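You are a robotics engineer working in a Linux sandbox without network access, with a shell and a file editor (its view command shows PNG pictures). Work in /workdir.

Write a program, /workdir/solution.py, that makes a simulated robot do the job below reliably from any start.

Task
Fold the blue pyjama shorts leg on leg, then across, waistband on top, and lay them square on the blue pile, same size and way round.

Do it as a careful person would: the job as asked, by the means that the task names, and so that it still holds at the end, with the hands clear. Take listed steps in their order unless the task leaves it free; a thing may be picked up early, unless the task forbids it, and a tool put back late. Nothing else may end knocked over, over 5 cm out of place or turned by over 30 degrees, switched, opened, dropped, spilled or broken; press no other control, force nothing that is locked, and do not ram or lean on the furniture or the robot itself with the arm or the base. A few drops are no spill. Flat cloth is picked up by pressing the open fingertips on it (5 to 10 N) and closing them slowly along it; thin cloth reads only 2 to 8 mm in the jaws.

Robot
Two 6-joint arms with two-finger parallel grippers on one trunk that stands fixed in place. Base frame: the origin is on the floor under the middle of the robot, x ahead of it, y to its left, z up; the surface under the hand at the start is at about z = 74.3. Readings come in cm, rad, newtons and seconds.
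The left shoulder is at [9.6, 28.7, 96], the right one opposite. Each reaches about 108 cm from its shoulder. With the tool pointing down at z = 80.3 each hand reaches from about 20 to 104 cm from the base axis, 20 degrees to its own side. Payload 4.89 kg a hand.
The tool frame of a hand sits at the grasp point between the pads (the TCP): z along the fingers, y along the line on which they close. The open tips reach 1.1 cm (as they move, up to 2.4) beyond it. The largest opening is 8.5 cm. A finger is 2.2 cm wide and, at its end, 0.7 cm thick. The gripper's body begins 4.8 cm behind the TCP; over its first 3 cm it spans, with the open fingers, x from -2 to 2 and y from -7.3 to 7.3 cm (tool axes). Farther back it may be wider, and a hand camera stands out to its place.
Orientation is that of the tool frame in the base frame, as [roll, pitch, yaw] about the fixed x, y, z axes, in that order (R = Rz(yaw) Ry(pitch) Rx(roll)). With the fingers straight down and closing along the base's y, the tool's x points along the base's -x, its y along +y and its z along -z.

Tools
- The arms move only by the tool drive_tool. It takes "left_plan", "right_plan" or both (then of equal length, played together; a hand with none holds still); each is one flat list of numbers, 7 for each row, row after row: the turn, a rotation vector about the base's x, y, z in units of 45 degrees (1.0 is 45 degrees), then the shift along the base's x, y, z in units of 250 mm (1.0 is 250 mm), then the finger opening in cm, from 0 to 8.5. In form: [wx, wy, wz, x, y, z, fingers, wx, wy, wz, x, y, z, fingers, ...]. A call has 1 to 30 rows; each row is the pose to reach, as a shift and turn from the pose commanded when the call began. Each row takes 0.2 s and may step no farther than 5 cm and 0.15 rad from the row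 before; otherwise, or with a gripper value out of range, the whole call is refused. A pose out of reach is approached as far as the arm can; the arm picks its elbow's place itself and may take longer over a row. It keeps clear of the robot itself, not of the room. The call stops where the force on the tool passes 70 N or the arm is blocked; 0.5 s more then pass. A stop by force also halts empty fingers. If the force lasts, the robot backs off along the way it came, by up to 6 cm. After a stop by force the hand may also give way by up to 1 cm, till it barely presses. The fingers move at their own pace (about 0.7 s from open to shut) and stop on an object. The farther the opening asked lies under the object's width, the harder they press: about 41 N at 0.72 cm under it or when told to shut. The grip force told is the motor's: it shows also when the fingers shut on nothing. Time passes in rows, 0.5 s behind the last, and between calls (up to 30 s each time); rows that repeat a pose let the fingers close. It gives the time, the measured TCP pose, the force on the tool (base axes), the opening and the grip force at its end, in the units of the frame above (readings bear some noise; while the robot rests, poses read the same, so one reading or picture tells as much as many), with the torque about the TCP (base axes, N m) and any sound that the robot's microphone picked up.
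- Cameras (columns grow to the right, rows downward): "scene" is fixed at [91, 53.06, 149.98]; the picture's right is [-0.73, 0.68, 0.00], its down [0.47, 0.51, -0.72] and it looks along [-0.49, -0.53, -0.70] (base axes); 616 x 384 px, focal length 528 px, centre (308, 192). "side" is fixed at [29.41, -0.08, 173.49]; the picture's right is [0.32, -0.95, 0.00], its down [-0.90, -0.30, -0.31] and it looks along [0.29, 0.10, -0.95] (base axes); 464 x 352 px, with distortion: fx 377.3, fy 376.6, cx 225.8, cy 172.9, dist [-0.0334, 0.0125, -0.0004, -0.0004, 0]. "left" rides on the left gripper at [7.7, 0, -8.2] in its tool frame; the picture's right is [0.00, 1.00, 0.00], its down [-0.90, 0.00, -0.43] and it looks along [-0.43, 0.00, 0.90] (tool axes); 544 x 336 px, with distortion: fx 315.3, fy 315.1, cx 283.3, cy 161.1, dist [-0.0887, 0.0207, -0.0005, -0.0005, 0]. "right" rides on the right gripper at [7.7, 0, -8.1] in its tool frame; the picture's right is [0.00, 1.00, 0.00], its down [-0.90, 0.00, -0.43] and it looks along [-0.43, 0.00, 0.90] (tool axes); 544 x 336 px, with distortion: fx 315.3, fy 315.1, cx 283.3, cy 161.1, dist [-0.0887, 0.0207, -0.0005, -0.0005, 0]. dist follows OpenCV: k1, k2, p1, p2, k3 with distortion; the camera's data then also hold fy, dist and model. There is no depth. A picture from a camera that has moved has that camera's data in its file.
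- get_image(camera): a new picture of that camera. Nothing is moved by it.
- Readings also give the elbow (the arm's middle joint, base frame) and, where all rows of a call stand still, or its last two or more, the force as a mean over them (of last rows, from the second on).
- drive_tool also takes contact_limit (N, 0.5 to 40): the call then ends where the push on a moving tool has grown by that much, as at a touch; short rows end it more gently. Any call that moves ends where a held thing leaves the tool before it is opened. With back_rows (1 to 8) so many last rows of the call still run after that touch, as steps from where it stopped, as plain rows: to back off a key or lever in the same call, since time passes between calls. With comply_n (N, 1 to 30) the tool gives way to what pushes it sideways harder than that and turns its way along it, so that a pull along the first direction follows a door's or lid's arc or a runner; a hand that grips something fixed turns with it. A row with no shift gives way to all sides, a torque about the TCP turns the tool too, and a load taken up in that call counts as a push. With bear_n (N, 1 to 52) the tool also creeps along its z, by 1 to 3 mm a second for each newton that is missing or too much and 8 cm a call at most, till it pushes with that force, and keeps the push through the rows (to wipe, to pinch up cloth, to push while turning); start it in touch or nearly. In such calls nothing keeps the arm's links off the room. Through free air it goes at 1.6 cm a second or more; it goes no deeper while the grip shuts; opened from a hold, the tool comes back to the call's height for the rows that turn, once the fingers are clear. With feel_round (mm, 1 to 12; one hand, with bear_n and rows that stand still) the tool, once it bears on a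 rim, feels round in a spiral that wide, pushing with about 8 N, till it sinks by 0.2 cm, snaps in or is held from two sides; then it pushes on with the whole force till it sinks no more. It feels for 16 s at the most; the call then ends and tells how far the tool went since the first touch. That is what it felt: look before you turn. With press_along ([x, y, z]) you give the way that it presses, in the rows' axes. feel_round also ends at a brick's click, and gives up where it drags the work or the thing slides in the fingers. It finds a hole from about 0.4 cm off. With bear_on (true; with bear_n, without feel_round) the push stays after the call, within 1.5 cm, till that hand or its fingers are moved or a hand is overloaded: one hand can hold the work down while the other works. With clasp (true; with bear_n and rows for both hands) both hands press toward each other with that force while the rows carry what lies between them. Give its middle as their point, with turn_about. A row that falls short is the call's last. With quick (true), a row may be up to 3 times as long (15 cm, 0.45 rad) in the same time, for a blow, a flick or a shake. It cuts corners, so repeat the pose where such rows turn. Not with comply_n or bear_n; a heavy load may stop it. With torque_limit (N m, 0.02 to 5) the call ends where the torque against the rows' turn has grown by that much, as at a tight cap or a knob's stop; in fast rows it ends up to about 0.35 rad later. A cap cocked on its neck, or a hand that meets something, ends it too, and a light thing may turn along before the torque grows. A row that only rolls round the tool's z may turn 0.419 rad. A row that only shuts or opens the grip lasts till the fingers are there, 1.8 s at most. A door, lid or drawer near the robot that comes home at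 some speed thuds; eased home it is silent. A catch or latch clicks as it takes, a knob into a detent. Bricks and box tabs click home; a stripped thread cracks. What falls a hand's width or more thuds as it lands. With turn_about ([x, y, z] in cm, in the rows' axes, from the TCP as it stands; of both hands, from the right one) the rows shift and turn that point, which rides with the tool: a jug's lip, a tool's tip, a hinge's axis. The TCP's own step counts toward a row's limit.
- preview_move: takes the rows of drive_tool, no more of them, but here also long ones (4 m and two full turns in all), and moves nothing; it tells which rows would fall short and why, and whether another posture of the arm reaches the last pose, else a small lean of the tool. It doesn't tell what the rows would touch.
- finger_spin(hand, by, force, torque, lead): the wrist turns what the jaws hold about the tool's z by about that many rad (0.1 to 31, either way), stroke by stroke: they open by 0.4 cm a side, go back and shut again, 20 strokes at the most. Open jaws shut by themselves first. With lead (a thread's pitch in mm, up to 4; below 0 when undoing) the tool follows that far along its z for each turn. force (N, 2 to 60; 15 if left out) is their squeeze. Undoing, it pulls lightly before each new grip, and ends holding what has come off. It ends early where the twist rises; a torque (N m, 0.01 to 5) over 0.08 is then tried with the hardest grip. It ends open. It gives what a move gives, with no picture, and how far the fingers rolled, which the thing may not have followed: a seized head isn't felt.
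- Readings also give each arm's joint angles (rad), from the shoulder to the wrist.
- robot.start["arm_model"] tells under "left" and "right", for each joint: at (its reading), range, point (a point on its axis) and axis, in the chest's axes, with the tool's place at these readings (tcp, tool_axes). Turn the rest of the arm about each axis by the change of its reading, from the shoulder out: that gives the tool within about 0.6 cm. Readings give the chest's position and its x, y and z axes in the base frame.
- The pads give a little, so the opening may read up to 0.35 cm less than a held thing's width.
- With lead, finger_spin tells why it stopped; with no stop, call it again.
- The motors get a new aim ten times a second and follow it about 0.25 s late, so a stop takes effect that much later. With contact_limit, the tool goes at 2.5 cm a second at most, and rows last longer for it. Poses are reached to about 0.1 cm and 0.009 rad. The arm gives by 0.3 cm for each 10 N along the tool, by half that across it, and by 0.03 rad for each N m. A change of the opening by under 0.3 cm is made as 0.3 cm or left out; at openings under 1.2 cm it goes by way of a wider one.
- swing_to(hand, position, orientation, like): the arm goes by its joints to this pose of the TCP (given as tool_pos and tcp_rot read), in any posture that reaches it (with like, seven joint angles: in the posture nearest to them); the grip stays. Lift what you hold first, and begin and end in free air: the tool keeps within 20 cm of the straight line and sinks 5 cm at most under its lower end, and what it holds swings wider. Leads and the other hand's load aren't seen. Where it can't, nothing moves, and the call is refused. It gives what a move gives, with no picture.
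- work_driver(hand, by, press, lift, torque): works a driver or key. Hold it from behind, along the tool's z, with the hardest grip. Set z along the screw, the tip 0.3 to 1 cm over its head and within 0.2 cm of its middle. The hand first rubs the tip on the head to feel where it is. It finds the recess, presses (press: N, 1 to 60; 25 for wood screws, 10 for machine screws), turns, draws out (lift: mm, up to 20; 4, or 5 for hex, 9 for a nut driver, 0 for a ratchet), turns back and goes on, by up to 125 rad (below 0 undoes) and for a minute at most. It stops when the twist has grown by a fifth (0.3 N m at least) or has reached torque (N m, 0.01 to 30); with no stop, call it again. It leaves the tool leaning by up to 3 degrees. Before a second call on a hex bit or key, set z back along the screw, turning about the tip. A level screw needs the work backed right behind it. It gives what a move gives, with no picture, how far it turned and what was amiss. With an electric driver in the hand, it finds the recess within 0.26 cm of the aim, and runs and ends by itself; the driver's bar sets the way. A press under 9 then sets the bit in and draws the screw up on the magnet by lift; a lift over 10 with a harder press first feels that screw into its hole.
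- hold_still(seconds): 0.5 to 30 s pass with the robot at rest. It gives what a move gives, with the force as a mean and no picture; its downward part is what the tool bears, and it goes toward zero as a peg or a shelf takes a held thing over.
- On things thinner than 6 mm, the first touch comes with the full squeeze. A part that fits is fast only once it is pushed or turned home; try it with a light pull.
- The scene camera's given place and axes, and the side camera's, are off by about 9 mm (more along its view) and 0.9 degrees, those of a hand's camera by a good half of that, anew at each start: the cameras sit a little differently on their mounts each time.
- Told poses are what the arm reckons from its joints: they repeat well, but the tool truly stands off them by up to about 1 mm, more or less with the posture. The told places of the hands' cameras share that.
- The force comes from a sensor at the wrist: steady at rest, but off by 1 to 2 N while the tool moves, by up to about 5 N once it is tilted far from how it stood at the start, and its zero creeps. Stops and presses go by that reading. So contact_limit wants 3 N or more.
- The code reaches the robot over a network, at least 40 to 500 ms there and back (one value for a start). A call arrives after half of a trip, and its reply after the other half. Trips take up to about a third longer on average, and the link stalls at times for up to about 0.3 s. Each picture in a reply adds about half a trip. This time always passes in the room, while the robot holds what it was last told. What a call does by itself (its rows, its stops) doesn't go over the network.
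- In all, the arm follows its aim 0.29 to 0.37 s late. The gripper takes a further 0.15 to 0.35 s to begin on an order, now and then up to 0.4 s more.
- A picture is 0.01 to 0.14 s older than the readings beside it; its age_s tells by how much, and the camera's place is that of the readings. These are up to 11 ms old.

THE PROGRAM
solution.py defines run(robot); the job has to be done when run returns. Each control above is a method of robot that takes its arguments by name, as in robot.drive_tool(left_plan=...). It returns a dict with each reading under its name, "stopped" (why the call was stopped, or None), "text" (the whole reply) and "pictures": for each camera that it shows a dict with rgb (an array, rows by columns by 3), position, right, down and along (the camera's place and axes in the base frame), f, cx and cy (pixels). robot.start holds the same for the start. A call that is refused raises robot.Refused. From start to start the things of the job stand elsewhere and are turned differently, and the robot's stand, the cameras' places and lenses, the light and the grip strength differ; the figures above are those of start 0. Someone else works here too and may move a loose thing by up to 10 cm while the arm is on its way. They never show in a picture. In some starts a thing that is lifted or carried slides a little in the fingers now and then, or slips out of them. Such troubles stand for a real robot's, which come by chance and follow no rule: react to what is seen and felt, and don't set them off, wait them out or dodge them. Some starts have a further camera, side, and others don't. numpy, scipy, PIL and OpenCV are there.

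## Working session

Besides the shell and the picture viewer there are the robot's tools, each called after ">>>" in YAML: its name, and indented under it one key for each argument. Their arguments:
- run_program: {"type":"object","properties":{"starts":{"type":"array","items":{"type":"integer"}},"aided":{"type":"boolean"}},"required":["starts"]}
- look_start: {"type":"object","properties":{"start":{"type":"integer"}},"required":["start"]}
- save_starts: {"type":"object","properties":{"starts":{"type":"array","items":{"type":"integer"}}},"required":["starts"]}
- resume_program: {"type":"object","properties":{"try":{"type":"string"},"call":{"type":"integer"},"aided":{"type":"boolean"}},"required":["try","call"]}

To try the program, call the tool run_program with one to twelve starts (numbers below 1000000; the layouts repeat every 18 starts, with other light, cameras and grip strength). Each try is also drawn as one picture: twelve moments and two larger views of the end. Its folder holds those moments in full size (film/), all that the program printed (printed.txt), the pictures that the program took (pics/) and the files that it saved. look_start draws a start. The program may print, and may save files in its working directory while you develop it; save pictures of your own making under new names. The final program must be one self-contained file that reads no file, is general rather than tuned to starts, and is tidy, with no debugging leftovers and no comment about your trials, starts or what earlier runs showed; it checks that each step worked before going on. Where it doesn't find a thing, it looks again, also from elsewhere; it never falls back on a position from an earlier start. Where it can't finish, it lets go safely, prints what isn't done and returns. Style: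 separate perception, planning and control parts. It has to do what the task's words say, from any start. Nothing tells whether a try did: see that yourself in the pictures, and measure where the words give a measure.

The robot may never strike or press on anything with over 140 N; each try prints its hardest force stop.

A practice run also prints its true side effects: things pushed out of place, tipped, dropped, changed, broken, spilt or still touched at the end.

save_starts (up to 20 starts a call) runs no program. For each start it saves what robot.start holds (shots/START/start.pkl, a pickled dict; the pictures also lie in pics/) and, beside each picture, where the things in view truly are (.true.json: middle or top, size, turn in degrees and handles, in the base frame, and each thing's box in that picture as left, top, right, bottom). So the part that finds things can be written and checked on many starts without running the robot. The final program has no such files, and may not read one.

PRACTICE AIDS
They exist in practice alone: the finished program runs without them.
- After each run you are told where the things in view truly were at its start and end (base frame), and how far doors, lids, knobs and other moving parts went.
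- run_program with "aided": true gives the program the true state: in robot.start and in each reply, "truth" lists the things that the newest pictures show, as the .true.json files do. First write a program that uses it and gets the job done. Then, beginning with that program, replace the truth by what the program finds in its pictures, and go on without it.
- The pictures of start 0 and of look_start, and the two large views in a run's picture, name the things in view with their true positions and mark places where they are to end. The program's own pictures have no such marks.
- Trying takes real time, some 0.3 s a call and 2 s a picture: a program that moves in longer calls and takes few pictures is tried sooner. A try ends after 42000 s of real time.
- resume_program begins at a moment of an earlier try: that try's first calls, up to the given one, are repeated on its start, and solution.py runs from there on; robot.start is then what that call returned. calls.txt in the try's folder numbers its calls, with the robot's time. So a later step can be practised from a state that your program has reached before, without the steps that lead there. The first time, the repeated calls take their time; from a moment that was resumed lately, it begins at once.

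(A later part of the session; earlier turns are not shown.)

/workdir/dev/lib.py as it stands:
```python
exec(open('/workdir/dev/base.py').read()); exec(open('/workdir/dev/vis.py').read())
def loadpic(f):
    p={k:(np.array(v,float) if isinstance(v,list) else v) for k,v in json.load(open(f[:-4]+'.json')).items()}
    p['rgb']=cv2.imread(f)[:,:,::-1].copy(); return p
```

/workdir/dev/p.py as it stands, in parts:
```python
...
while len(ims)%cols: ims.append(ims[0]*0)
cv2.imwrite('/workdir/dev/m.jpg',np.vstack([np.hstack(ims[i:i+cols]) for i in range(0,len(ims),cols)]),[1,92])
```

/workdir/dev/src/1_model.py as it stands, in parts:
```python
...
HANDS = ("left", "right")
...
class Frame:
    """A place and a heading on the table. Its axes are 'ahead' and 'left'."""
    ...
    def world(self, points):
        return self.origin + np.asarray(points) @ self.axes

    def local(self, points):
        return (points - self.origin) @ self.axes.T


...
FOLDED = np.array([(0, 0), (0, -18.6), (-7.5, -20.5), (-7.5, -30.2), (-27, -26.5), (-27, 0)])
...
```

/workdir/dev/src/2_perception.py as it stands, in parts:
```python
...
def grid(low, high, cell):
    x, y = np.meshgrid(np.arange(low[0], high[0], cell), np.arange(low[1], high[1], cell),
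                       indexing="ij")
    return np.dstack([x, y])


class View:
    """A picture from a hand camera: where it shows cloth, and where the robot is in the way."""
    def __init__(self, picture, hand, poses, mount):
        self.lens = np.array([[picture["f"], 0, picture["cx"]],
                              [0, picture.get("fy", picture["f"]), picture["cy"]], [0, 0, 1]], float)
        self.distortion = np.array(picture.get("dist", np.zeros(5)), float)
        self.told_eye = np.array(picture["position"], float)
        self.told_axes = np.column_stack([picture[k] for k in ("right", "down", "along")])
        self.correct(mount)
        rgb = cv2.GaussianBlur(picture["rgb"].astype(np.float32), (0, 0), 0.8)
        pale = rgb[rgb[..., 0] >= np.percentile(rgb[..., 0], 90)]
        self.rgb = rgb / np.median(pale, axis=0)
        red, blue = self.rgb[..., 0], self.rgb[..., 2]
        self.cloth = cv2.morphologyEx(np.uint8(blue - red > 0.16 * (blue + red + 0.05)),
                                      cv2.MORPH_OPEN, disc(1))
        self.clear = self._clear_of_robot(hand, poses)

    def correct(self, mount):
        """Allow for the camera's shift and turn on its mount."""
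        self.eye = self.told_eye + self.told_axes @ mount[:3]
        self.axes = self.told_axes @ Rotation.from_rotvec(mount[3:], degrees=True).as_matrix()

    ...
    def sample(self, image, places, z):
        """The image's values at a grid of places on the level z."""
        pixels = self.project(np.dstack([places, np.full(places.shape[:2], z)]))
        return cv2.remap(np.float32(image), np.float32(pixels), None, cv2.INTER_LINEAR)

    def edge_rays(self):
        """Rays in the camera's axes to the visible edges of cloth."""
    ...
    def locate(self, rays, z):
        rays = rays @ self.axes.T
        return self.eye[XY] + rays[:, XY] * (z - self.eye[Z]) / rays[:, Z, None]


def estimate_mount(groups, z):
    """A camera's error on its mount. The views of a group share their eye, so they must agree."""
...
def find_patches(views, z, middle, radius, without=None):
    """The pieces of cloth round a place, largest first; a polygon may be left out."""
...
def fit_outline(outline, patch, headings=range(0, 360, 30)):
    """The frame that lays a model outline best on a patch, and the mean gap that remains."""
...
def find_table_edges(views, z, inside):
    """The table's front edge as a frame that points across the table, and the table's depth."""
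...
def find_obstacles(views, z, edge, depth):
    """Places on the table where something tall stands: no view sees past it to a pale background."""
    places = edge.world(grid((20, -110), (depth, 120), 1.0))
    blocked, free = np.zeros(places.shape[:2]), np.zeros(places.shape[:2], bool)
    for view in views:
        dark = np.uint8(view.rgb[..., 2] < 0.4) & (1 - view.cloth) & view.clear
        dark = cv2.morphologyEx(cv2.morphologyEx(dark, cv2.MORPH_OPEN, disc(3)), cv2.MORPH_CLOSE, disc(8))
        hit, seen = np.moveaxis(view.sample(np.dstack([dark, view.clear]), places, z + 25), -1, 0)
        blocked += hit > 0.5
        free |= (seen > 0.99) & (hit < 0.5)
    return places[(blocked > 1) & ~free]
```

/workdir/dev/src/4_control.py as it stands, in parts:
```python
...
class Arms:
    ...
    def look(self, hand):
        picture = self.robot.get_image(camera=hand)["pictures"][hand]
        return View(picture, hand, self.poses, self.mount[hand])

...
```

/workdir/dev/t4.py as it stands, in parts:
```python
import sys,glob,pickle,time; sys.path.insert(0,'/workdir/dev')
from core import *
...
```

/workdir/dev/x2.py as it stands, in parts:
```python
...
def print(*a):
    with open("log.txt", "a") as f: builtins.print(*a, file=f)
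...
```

```bash
cd /workdir && for s in 0 2 4 13 16 17; do echo == $s; grep -v "^[0-9]* t=" runs/008_start$s/log.txt | sed -n '2p;5,6p' | cut -c1-250; done; tail -3 runs/008_start0/log.txt | cut -c1-900; grep "^[0-9]* t=" runs/008_start2/log.txt | cut -c1-150; tail -25 runs/008_start2/text.txt | cut -c1-200 | head -8
cat > dev/lib2.py <<'E'
import sys,glob,pickle,time,os; sys.path.insert(0,'/workdir/dev')
exec(''.join(open(f).read() for f in sorted(glob.glob('/workdir/dev/src/[1-5]*.py'))))
np.set_printoptions(precision=2,suppress=True,linewidth=200)
def load(f,mount=None):
    r=pickle.load(open(f,'rb')); h,p=list(r['pictures'].items())[0]
    v=View(p,h,r['poses'],r['mount'] if mount is None else mount); v.r=r; v.hand=h; return v
def files(run,s,pat): return sorted(glob.glob(f'/workdir/runs/{run}_start{s}/r*_{pat}.pkl'))
def top(v,places,z,mask=False):
    im=v.rgb*(0.5+0.5*v.clear[...,None]) if mask else v.rgb
    return np.ascontiguousarray(np.clip(v.sample(im,places,z)*255,0,255).astype(np.uint8)[::-1,::-1,::-1])
def sheet(ims,cols,f='/workdir/dev/m.jpg'):
    ims=list(ims)
    while len(ims)%cols: ims.append(ims[0]*0)
    cv2.imwrite(f,np.vstack([np.hstack(ims[i:i+cols]) for i in range(0,len(ims),cols)]),[1,92])
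def label(im,t): cv2.putText(im,str(t),(4,14),0,0.5,(0,0,220),1); return im
E
cat > dev/t5.py <<'E'
from lib2 import *
T={0:(54.9,-26.2,76.7,-105),2:(58.6,-39.9,75.7,-78),4:(81.9,-30.1,76.4,-74),13:(49,-33.8,75.6,-83),16:(70.8,-6,76,-104),17:(80.2,-40.3,76.6,-98)}
ims=[]
for s,t in T.items():
    F=Frame(np.array(t[:2]),t[3]+90)
    for h in HANDS:
        V=[load(f) for f in files('008',s,h+'_cal')]; t0=time.time(); m=estimate_mount([V[:4],V[4:]],76.5); dt=time.time()-t0
        for v in V: v.correct(m)
        E=[v.locate(v.edge_rays(),t[2]) for v in V]
        print(s,h,m,round(dt,2),np.array([np.median(cKDTree(E[i]).query(E[j])[0]) for i,j in((0,1),(1,2),(2,3),(4,5),(1,5))]))
    p=find_patches(V[:4],t[2],F.origin,(22,22))[0]; f,e=fit_outline(FOLDED,p); L=F.local(p.edge); print('   fit',F.local(f.origin),f.heading-F.heading,e,L.min(0),L.max(0))
    im=top(V[2],F.world(grid((-20,-20),(20,20),0.08)),t[2]+0.4); cv2.rectangle(im,(250-198,250-174),(250+198,250+174),(0,0,255),1); ims.append(label(im,s))
sheet(ims,3)
E
cd dev && python t5.py
```

```text
== 0
Frame(origin=array([27.36, -1.67]), heading=np.float64(-3.5)) 71.89471677711305 113 [69.21  0.12] 0.48474786999999986
left [ 0.02 -0.19 -1.03 -0.49 -0.07  0.22]
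right [ 0.24 -0.19 -0.36 -0.06 -0.07 -0.12]
== 2
Frame(origin=array([24.43,  0.43]), heading=np.float64(1.0)) 70.52163705728454 196 [69.67 52.54] 0.46421669900000007
left [ 0.59  0.06 -0.42 -0.22  0.26 -0.33]
right [ 0.32  0.06 -0.71 -0.01  0.53  0.01]
== 4
Frame(origin=array([53.69, -1.88]), heading=np.float64(-2.0)) 71.98152870008175 203 [112.54  56.67] 0.41846614000000004
left [-0.28  0.5   0.87  0.39  0.53  0.2 ]
right [ 0.16 -0.13  0.85 -0.22  0.07 -0.17]
== 13
Frame(origin=array([23.75, -0.41]), heading=np.float64(-1.0)) 71.11135320116476 218 [75.26 40.66] 0.43048052000000003
left [-0.04  0.12 -0.59  0.19  0.15  0.07]
right [-0.48 -0.39  0.49 -0.25  0.33  0.04]
== 16
Frame(origin=array([39.54, -1.73]), heading=np.float64(-2.5)) 71.6198397106051 50 [85.71 43.92] 0.44326340899999994
left [ 0.21 -0.17 -0.29  0.26  0.17 -0.26]
right [ 0.21 -0.23  1.07 -0.44 -0.14 -0.34]
== 17
Frame(origin=array([50.94, -4.46]), heading=np.float64(-5.0)) 72.9213615536328 53 [111.37  48.95] 0.5187231989999999
left [ 0.11  0.12 -0.26 -0.16 -0.17  0.12]
right [ 0.12 -0.27  0.65  0.13 -0.18 -0.31]
{'stopped': None, 'text': 'left hand would fall short: row 1 (row 1: the arm would meet the other arm; short by 9.7 cm and 0.0 rad; no clear posture reaches the last pose from here; it does with the tool turned by [-0.122, -0.489, -0.14] rad about the base axes)', 'left hand would fall short': 'row 1 (row 1: the arm would meet the other arm; short by 9.7 cm and 0.0 rad; no clear posture reaches the last pose from here; it does with the tool turned by [-0.122, -0.489, -0.14] rad about the base axes)', 'truth': [{'name': 'blue pyjama shorts', 'centre': [48.9, 14.0, 76.9], 'corners': [[49.8, 2.4, 77.5], [64.5, 8.7, 74.8], [50.1, 28.5, 75.3], [32.7, 15.7, 75.4]], 'top_z': 82.3, 'own_corners': [[50.7,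 21.9, 74.4], [53.6, 4.5, 74.4], [48.3, 15.0, 76.4], [51.1, 16.3, 77.1]], 'lies_open': 0.21, 'neck': [52.1, 21.6, 76.7]}, {'name': 'folded pyjama shorts', 'centre': [54.9, -26.2, 76.7], 'size': [
{'stopped': None, 'text': 'every row is in reach', 'every row is in reach': '', 'truth': [{'name': 'blue pyjama shorts', 'centre': [48.9, 14.0, 76.9], 'corners': [[49.8, 2.4, 77.5], [64.5, 8.7, 74.8], [50.1, 28.5, 75.3], [32.7, 15.7, 75.4]], 'top_z': 82.3, 'own_corners': [[50.7, 21.9, 74.4], [53.6, 4.5, 74.4], [48.3, 15.0, 76.4], [51.1, 16.3, 77.1]], 'lies_open': 0.21, 'neck': [52.1, 21.6, 76.7]}, {'name': 'folded pyjama shorts', 'centre': [54.9, -26.2, 76.7], 'size': [31.7, 27.8, 1.6], 'yaw': -105.0, 'tilt': 0, 'foot_top_z': [75.9, 77.5]}, {'name': 'folded pyjama shorts', 'centre': [53.5, -25.0, 75.1], 'size': [31.7, 27.8, 1.6], 'yaw': -107.0, 'tilt': 0, 'foot_top_z': [74.0, 76.1]}], 'pictures': {}}
real 33.17726230621338
1 t=3 over:move n=9 | l [ 53.58  34.58 133.66] F[-0.6 -0.8  0.4] w8.52 g0.0 | r [ 53.62 -19.43 133.67] F[ 0.7  1.4 -1.8] w8.52 g0.0 
4 t=6 over:move n=7 | l [ 55.27  27.02 130.65] F[0.8 0.3 1.2] w8.52 g0.0 | r [ 55.31 -27.01 130.62] F[ 0.3  0.6 -1.1] w8.52 g0.0 
7 t=10 over:move n=5 | l [ 50.27  26.99 126.62] F[-0.6  0.1  0.1] w8.52 g0.1 | r [ 50.25 -26.93 126.67] F[ 0.4 -1.   0.8] w8.52 g0.0 
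10 t=16 cal:move n=18 | l [ 43.98  -9.16 103.01] F[0.9 0.1 1.8] w8.52 g0.0 | r [ 59.96 -45.5  103.01] F[ 0.1  0.8 -1.2] w8.52 g0.1 
13 t=19 cal:move n=4 | l [ 40.96  -6.73 102.11] F[-0.6  0.   0.3] w8.52 g0.1 | r [ 56.25 -44.53 102.07] F[ 1.  -0.1 -1. ] w8.52 g0.0 
16 t=24 cal:move n=12 | l [ 44.03  -2.59 102.06] F[ 0.2 -0.6 -0.1] w8.52 g0.1 | r [ 57.3  -39.44 102.  ] F[ 0.1 -0.4  0.1] w8.52 g0.1 
17 t=27 cal:move n=12 | l [ 47.12   1.62 102.04] F[0.3 0.  0.3] w8.52 g0.0 | r [ 58.51 -34.36 102.07] F[-0.3 -0.7  0.3] w8.52 g0.1 
20 t=30 cal:move n=4 | l [ 50.22  -0.6  103.03] F[0.9 0.5 2. ] w8.52 g0.1 | r [ 62.19 -35.12 103.06] F[-0.6  0.1  0.3] w8.52 g0.0 
23 t=33 cal:move n=4 | l [47.1   1.6  89.01] F[0.2 0.2 0.6] w8.52 g0.0 | r [ 58.37 -34.38  89.03] F[-0.2 -0.5  0.2] w8.52 g0.2 
26 t=38 cal:move n=12 | l [44.01 -2.62 89.08] F[-0.1  0.4  0. ] w8.52 g0.0 | r [ 57.35 -39.53  89.  ] F[-0.3 -0.3 -0.4] w8.52 g0.0 
27 t=41 cal:move n=12 | l [40.95 -6.72 89.  ] F[-0.3  0.2 -0.2] w8.52 g0.0 | r [ 56.2  -44.57  89.07] F[ 0.5 -0.2 -0.4] w8.52 g0.1 
right joints allow a turn about the tool's z of: [2.967, -2.967]
chest position: [0.01, -0.01, 96.0]
chest axes: [[1.0, 0.0, 0.0], [0.0, 1.0, 0.0001], [0.0, -0.0001, 1.0]]
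--- 27
t: 41.3
left_tool_pos: [40.95, -6.72, 89.0]
left_tcp_rot: [3.142, -0.269, 1.03]
left_contact_force: [-0.3, 0.2, -0.2]
0 left [ 0.02 -0.19 -1.03 -0.49 -0.07  0.22] 0.15 [0.07 0.06 0.06 0.08 0.2 ]
0 right [ 0.24 -0.19 -0.36 -0.06 -0.07 -0.12] 0.14 [0.79 0.08 0.07 0.06 0.09]
   fit [13.54 15.29] -0.3246447416304612 0.35010002356749326 [-14.06 -14.91] [13.68 16.01]
2 left [ 0.59  0.06 -0.42 -0.22  0.26 -0.33] 0.16 [0.07 0.07 0.07 0.1  0.21]
2 right [ 0.32  0.06 -0.71 -0.01  0.53  0.01] 0.12 [0.09 0.09 0.06 0.07 0.07]
   fit [13.22 15.2 ] 0.09706273004109711 0.3270146401193949 [-14.16 -14.91] [13.33 15.68]
4 left [-0.28  0.5   0.87  0.39  0.53  0.2 ] 0.14 [0.07 0.06 0.06 0.09 0.21]
4 right [ 0.16 -0.13  0.85 -0.22  0.07 -0.17] 0.12 [0.09 0.07 0.07 0.05 0.08]
   fit [13.42 15.19] -0.4805734642419317 0.3797444539439759 [-14.32 -14.95] [13.67 15.91]
13 left [-0.04  0.12 -0.59  0.19  0.15  0.07] 0.13 [0.07 0.06 0.06 0.06 0.18]
13 right [-0.48 -0.39  0.49 -0.25  0.33  0.04] 0.12 [0.09 0.09 0.07 0.08 0.09]
   fit [13.44 15.26] 0.04249635536151786 0.39567676996456885 [-14.07 -14.85] [13.64 15.81]
16 left [ 0.21 -0.17 -0.29  0.26  0.17 -0.26] 0.13 [0.1  0.06 0.05 0.07 0.21]
16 right [ 0.21 -0.23  1.07 -0.44 -0.14 -0.34] 0.13 [1.01 0.08 0.06 0.06 0.09]
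   fit [13.47 15.28] -0.12537057850170719 0.3285420100833362 [-14.07 -14.8 ] [13.59 15.97]
17 left [ 0.11  0.12 -0.26 -0.16 -0.17  0.12] 0.13 [0.07 0.06 0.06 0.09 0.21]
17 right [ 0.12 -0.27  0.65  0.13 -0.18 -0.31] 0.12 [1.24 0.07 0.06 0.06 0.08]
   fit [13.65 15.15] -1.0883046568331043 0.5245189729972659 [-14.22 -14.8 ] [13.72 16.  ]
```

View /workdir/dev/m.jpg

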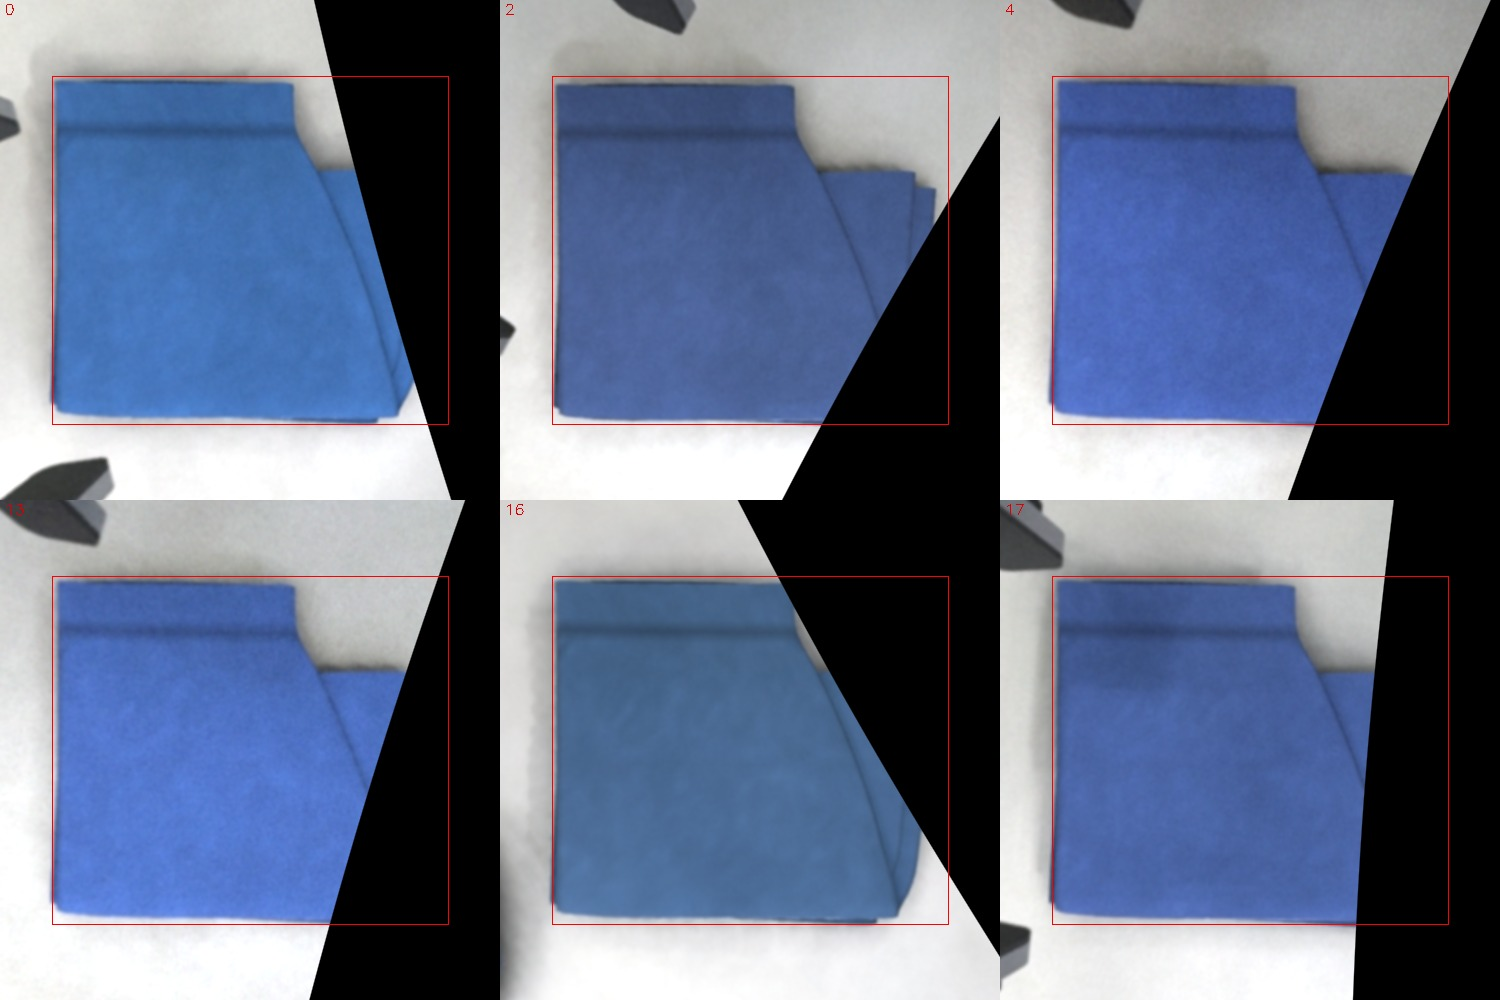

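```bash
cd /workdir
python - <<'E'
import re
f='dev/src/2_perception.py'; s=open(f).read()
s=s.replace('''        self.correct(mount)
        rgb =''','''        self.correct(mount)
        self.hand = hand
        rgb =''')
s=s.replace('''    blocked, free = np.zeros(places.shape[:2]), np.zeros(places.shape[:2], bool)
''','''    free = np.zeros(places.shape[:2], bool)
    blocked = {hand: free.copy() for hand in HANDS}
''').replace("blocked += hit > 0.5","blocked[view.hand] |= hit > 0.5").replace("places[(blocked > 1) & ~free]",'places[blocked["left"] & blocked["right"] & ~free]')
open(f,'w').write(s)
E
cat > dev/t6.py <<'E'
from lib2 import *
ims=[]
for s in (0,2,4,13,16,17):
    V=[load(f) for f in files('008',s,'over')]
    P=find_patches(V[2:],76,(70,0),(55,85)); e,d=find_table_edges(V[2:],74,(P[0].middle+P[1].middle)/2); ob=find_obstacles(V,74,e,d)
    L=e.local(ob); b0=e.local(P[0].edge)[:,1].max(); print(s,len(ob),*( (L.min(0)-[0,b0],L.max(0)-[0,b0],ob.mean(0)) if len(ob) else ()))
    if s in (0,4,13,16):
      for v in V[:2]: ims.append(label(cv2.resize(np.uint8(np.clip(v.rgb*(0.6+0.4*v.clear[...,None])*230+25*(1-v.clear[...,None])*[2,0,0],0,255))[::-1,::-1,::-1],None,fx=.75,fy=.75),s))
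sheet(ims,4)
E
cd dev; python t6.py
```

```text
0 9 [62.   69.49] [65.   72.49] [94.98 60.87]
2 51 [28.   59.37] [ 62.   126.37] [55.06 91.86]
4 186 [40.   24.64] [71.   89.64] [114.14  63.73]
13 4 [ 28.   120.75] [ 29.   123.75] [ 54.1  105.57]
16 0
17 53 [49.   68.98] [61.   78.98] [111.37  48.95]
```

View /workdir/dev/m.jpg

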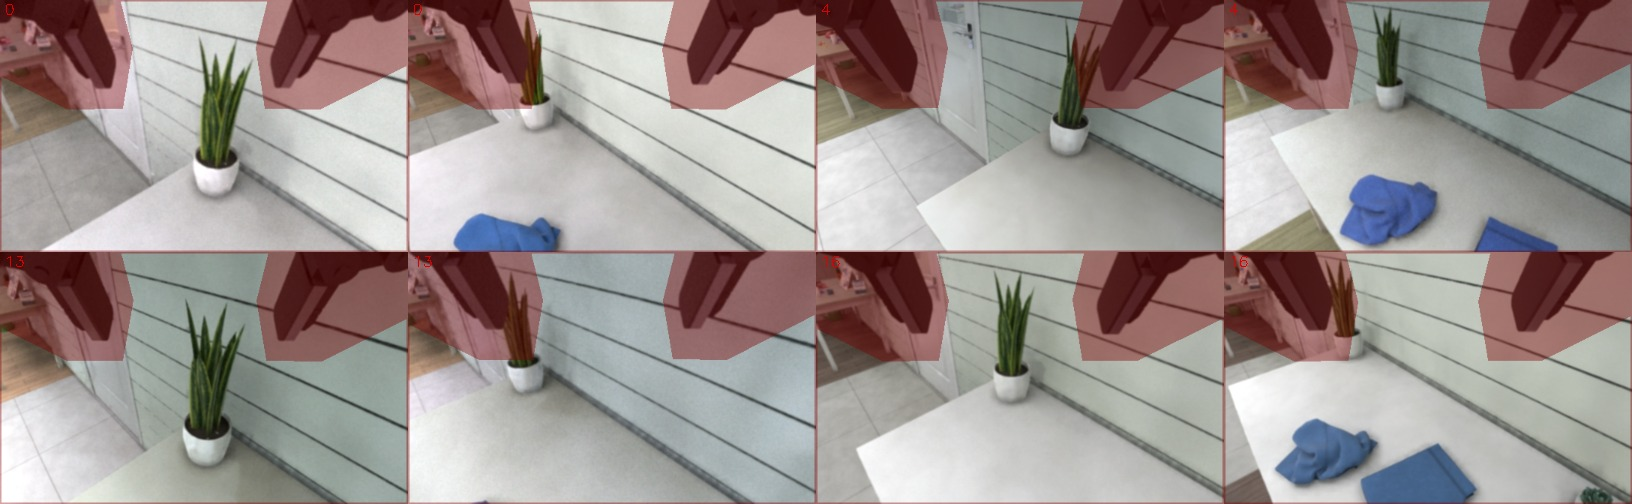

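```bash
cd /workdir && python dev/o.py 006 left_tip 6 43 73 2 32 0.1 && ls runs/006_start15
```

```text
calls.txt
film
film.png
log.txt
pics
printed.txt
r000_right_hang.pkl
r001_right_tip.pkl
r002_left_tip.pkl
r003_left_lay1.pkl
r004_scene_.pkl
r005_left_layAB.pkl
r006_scene_.pkl
r007_left_layWW.pkl
solution.py
```

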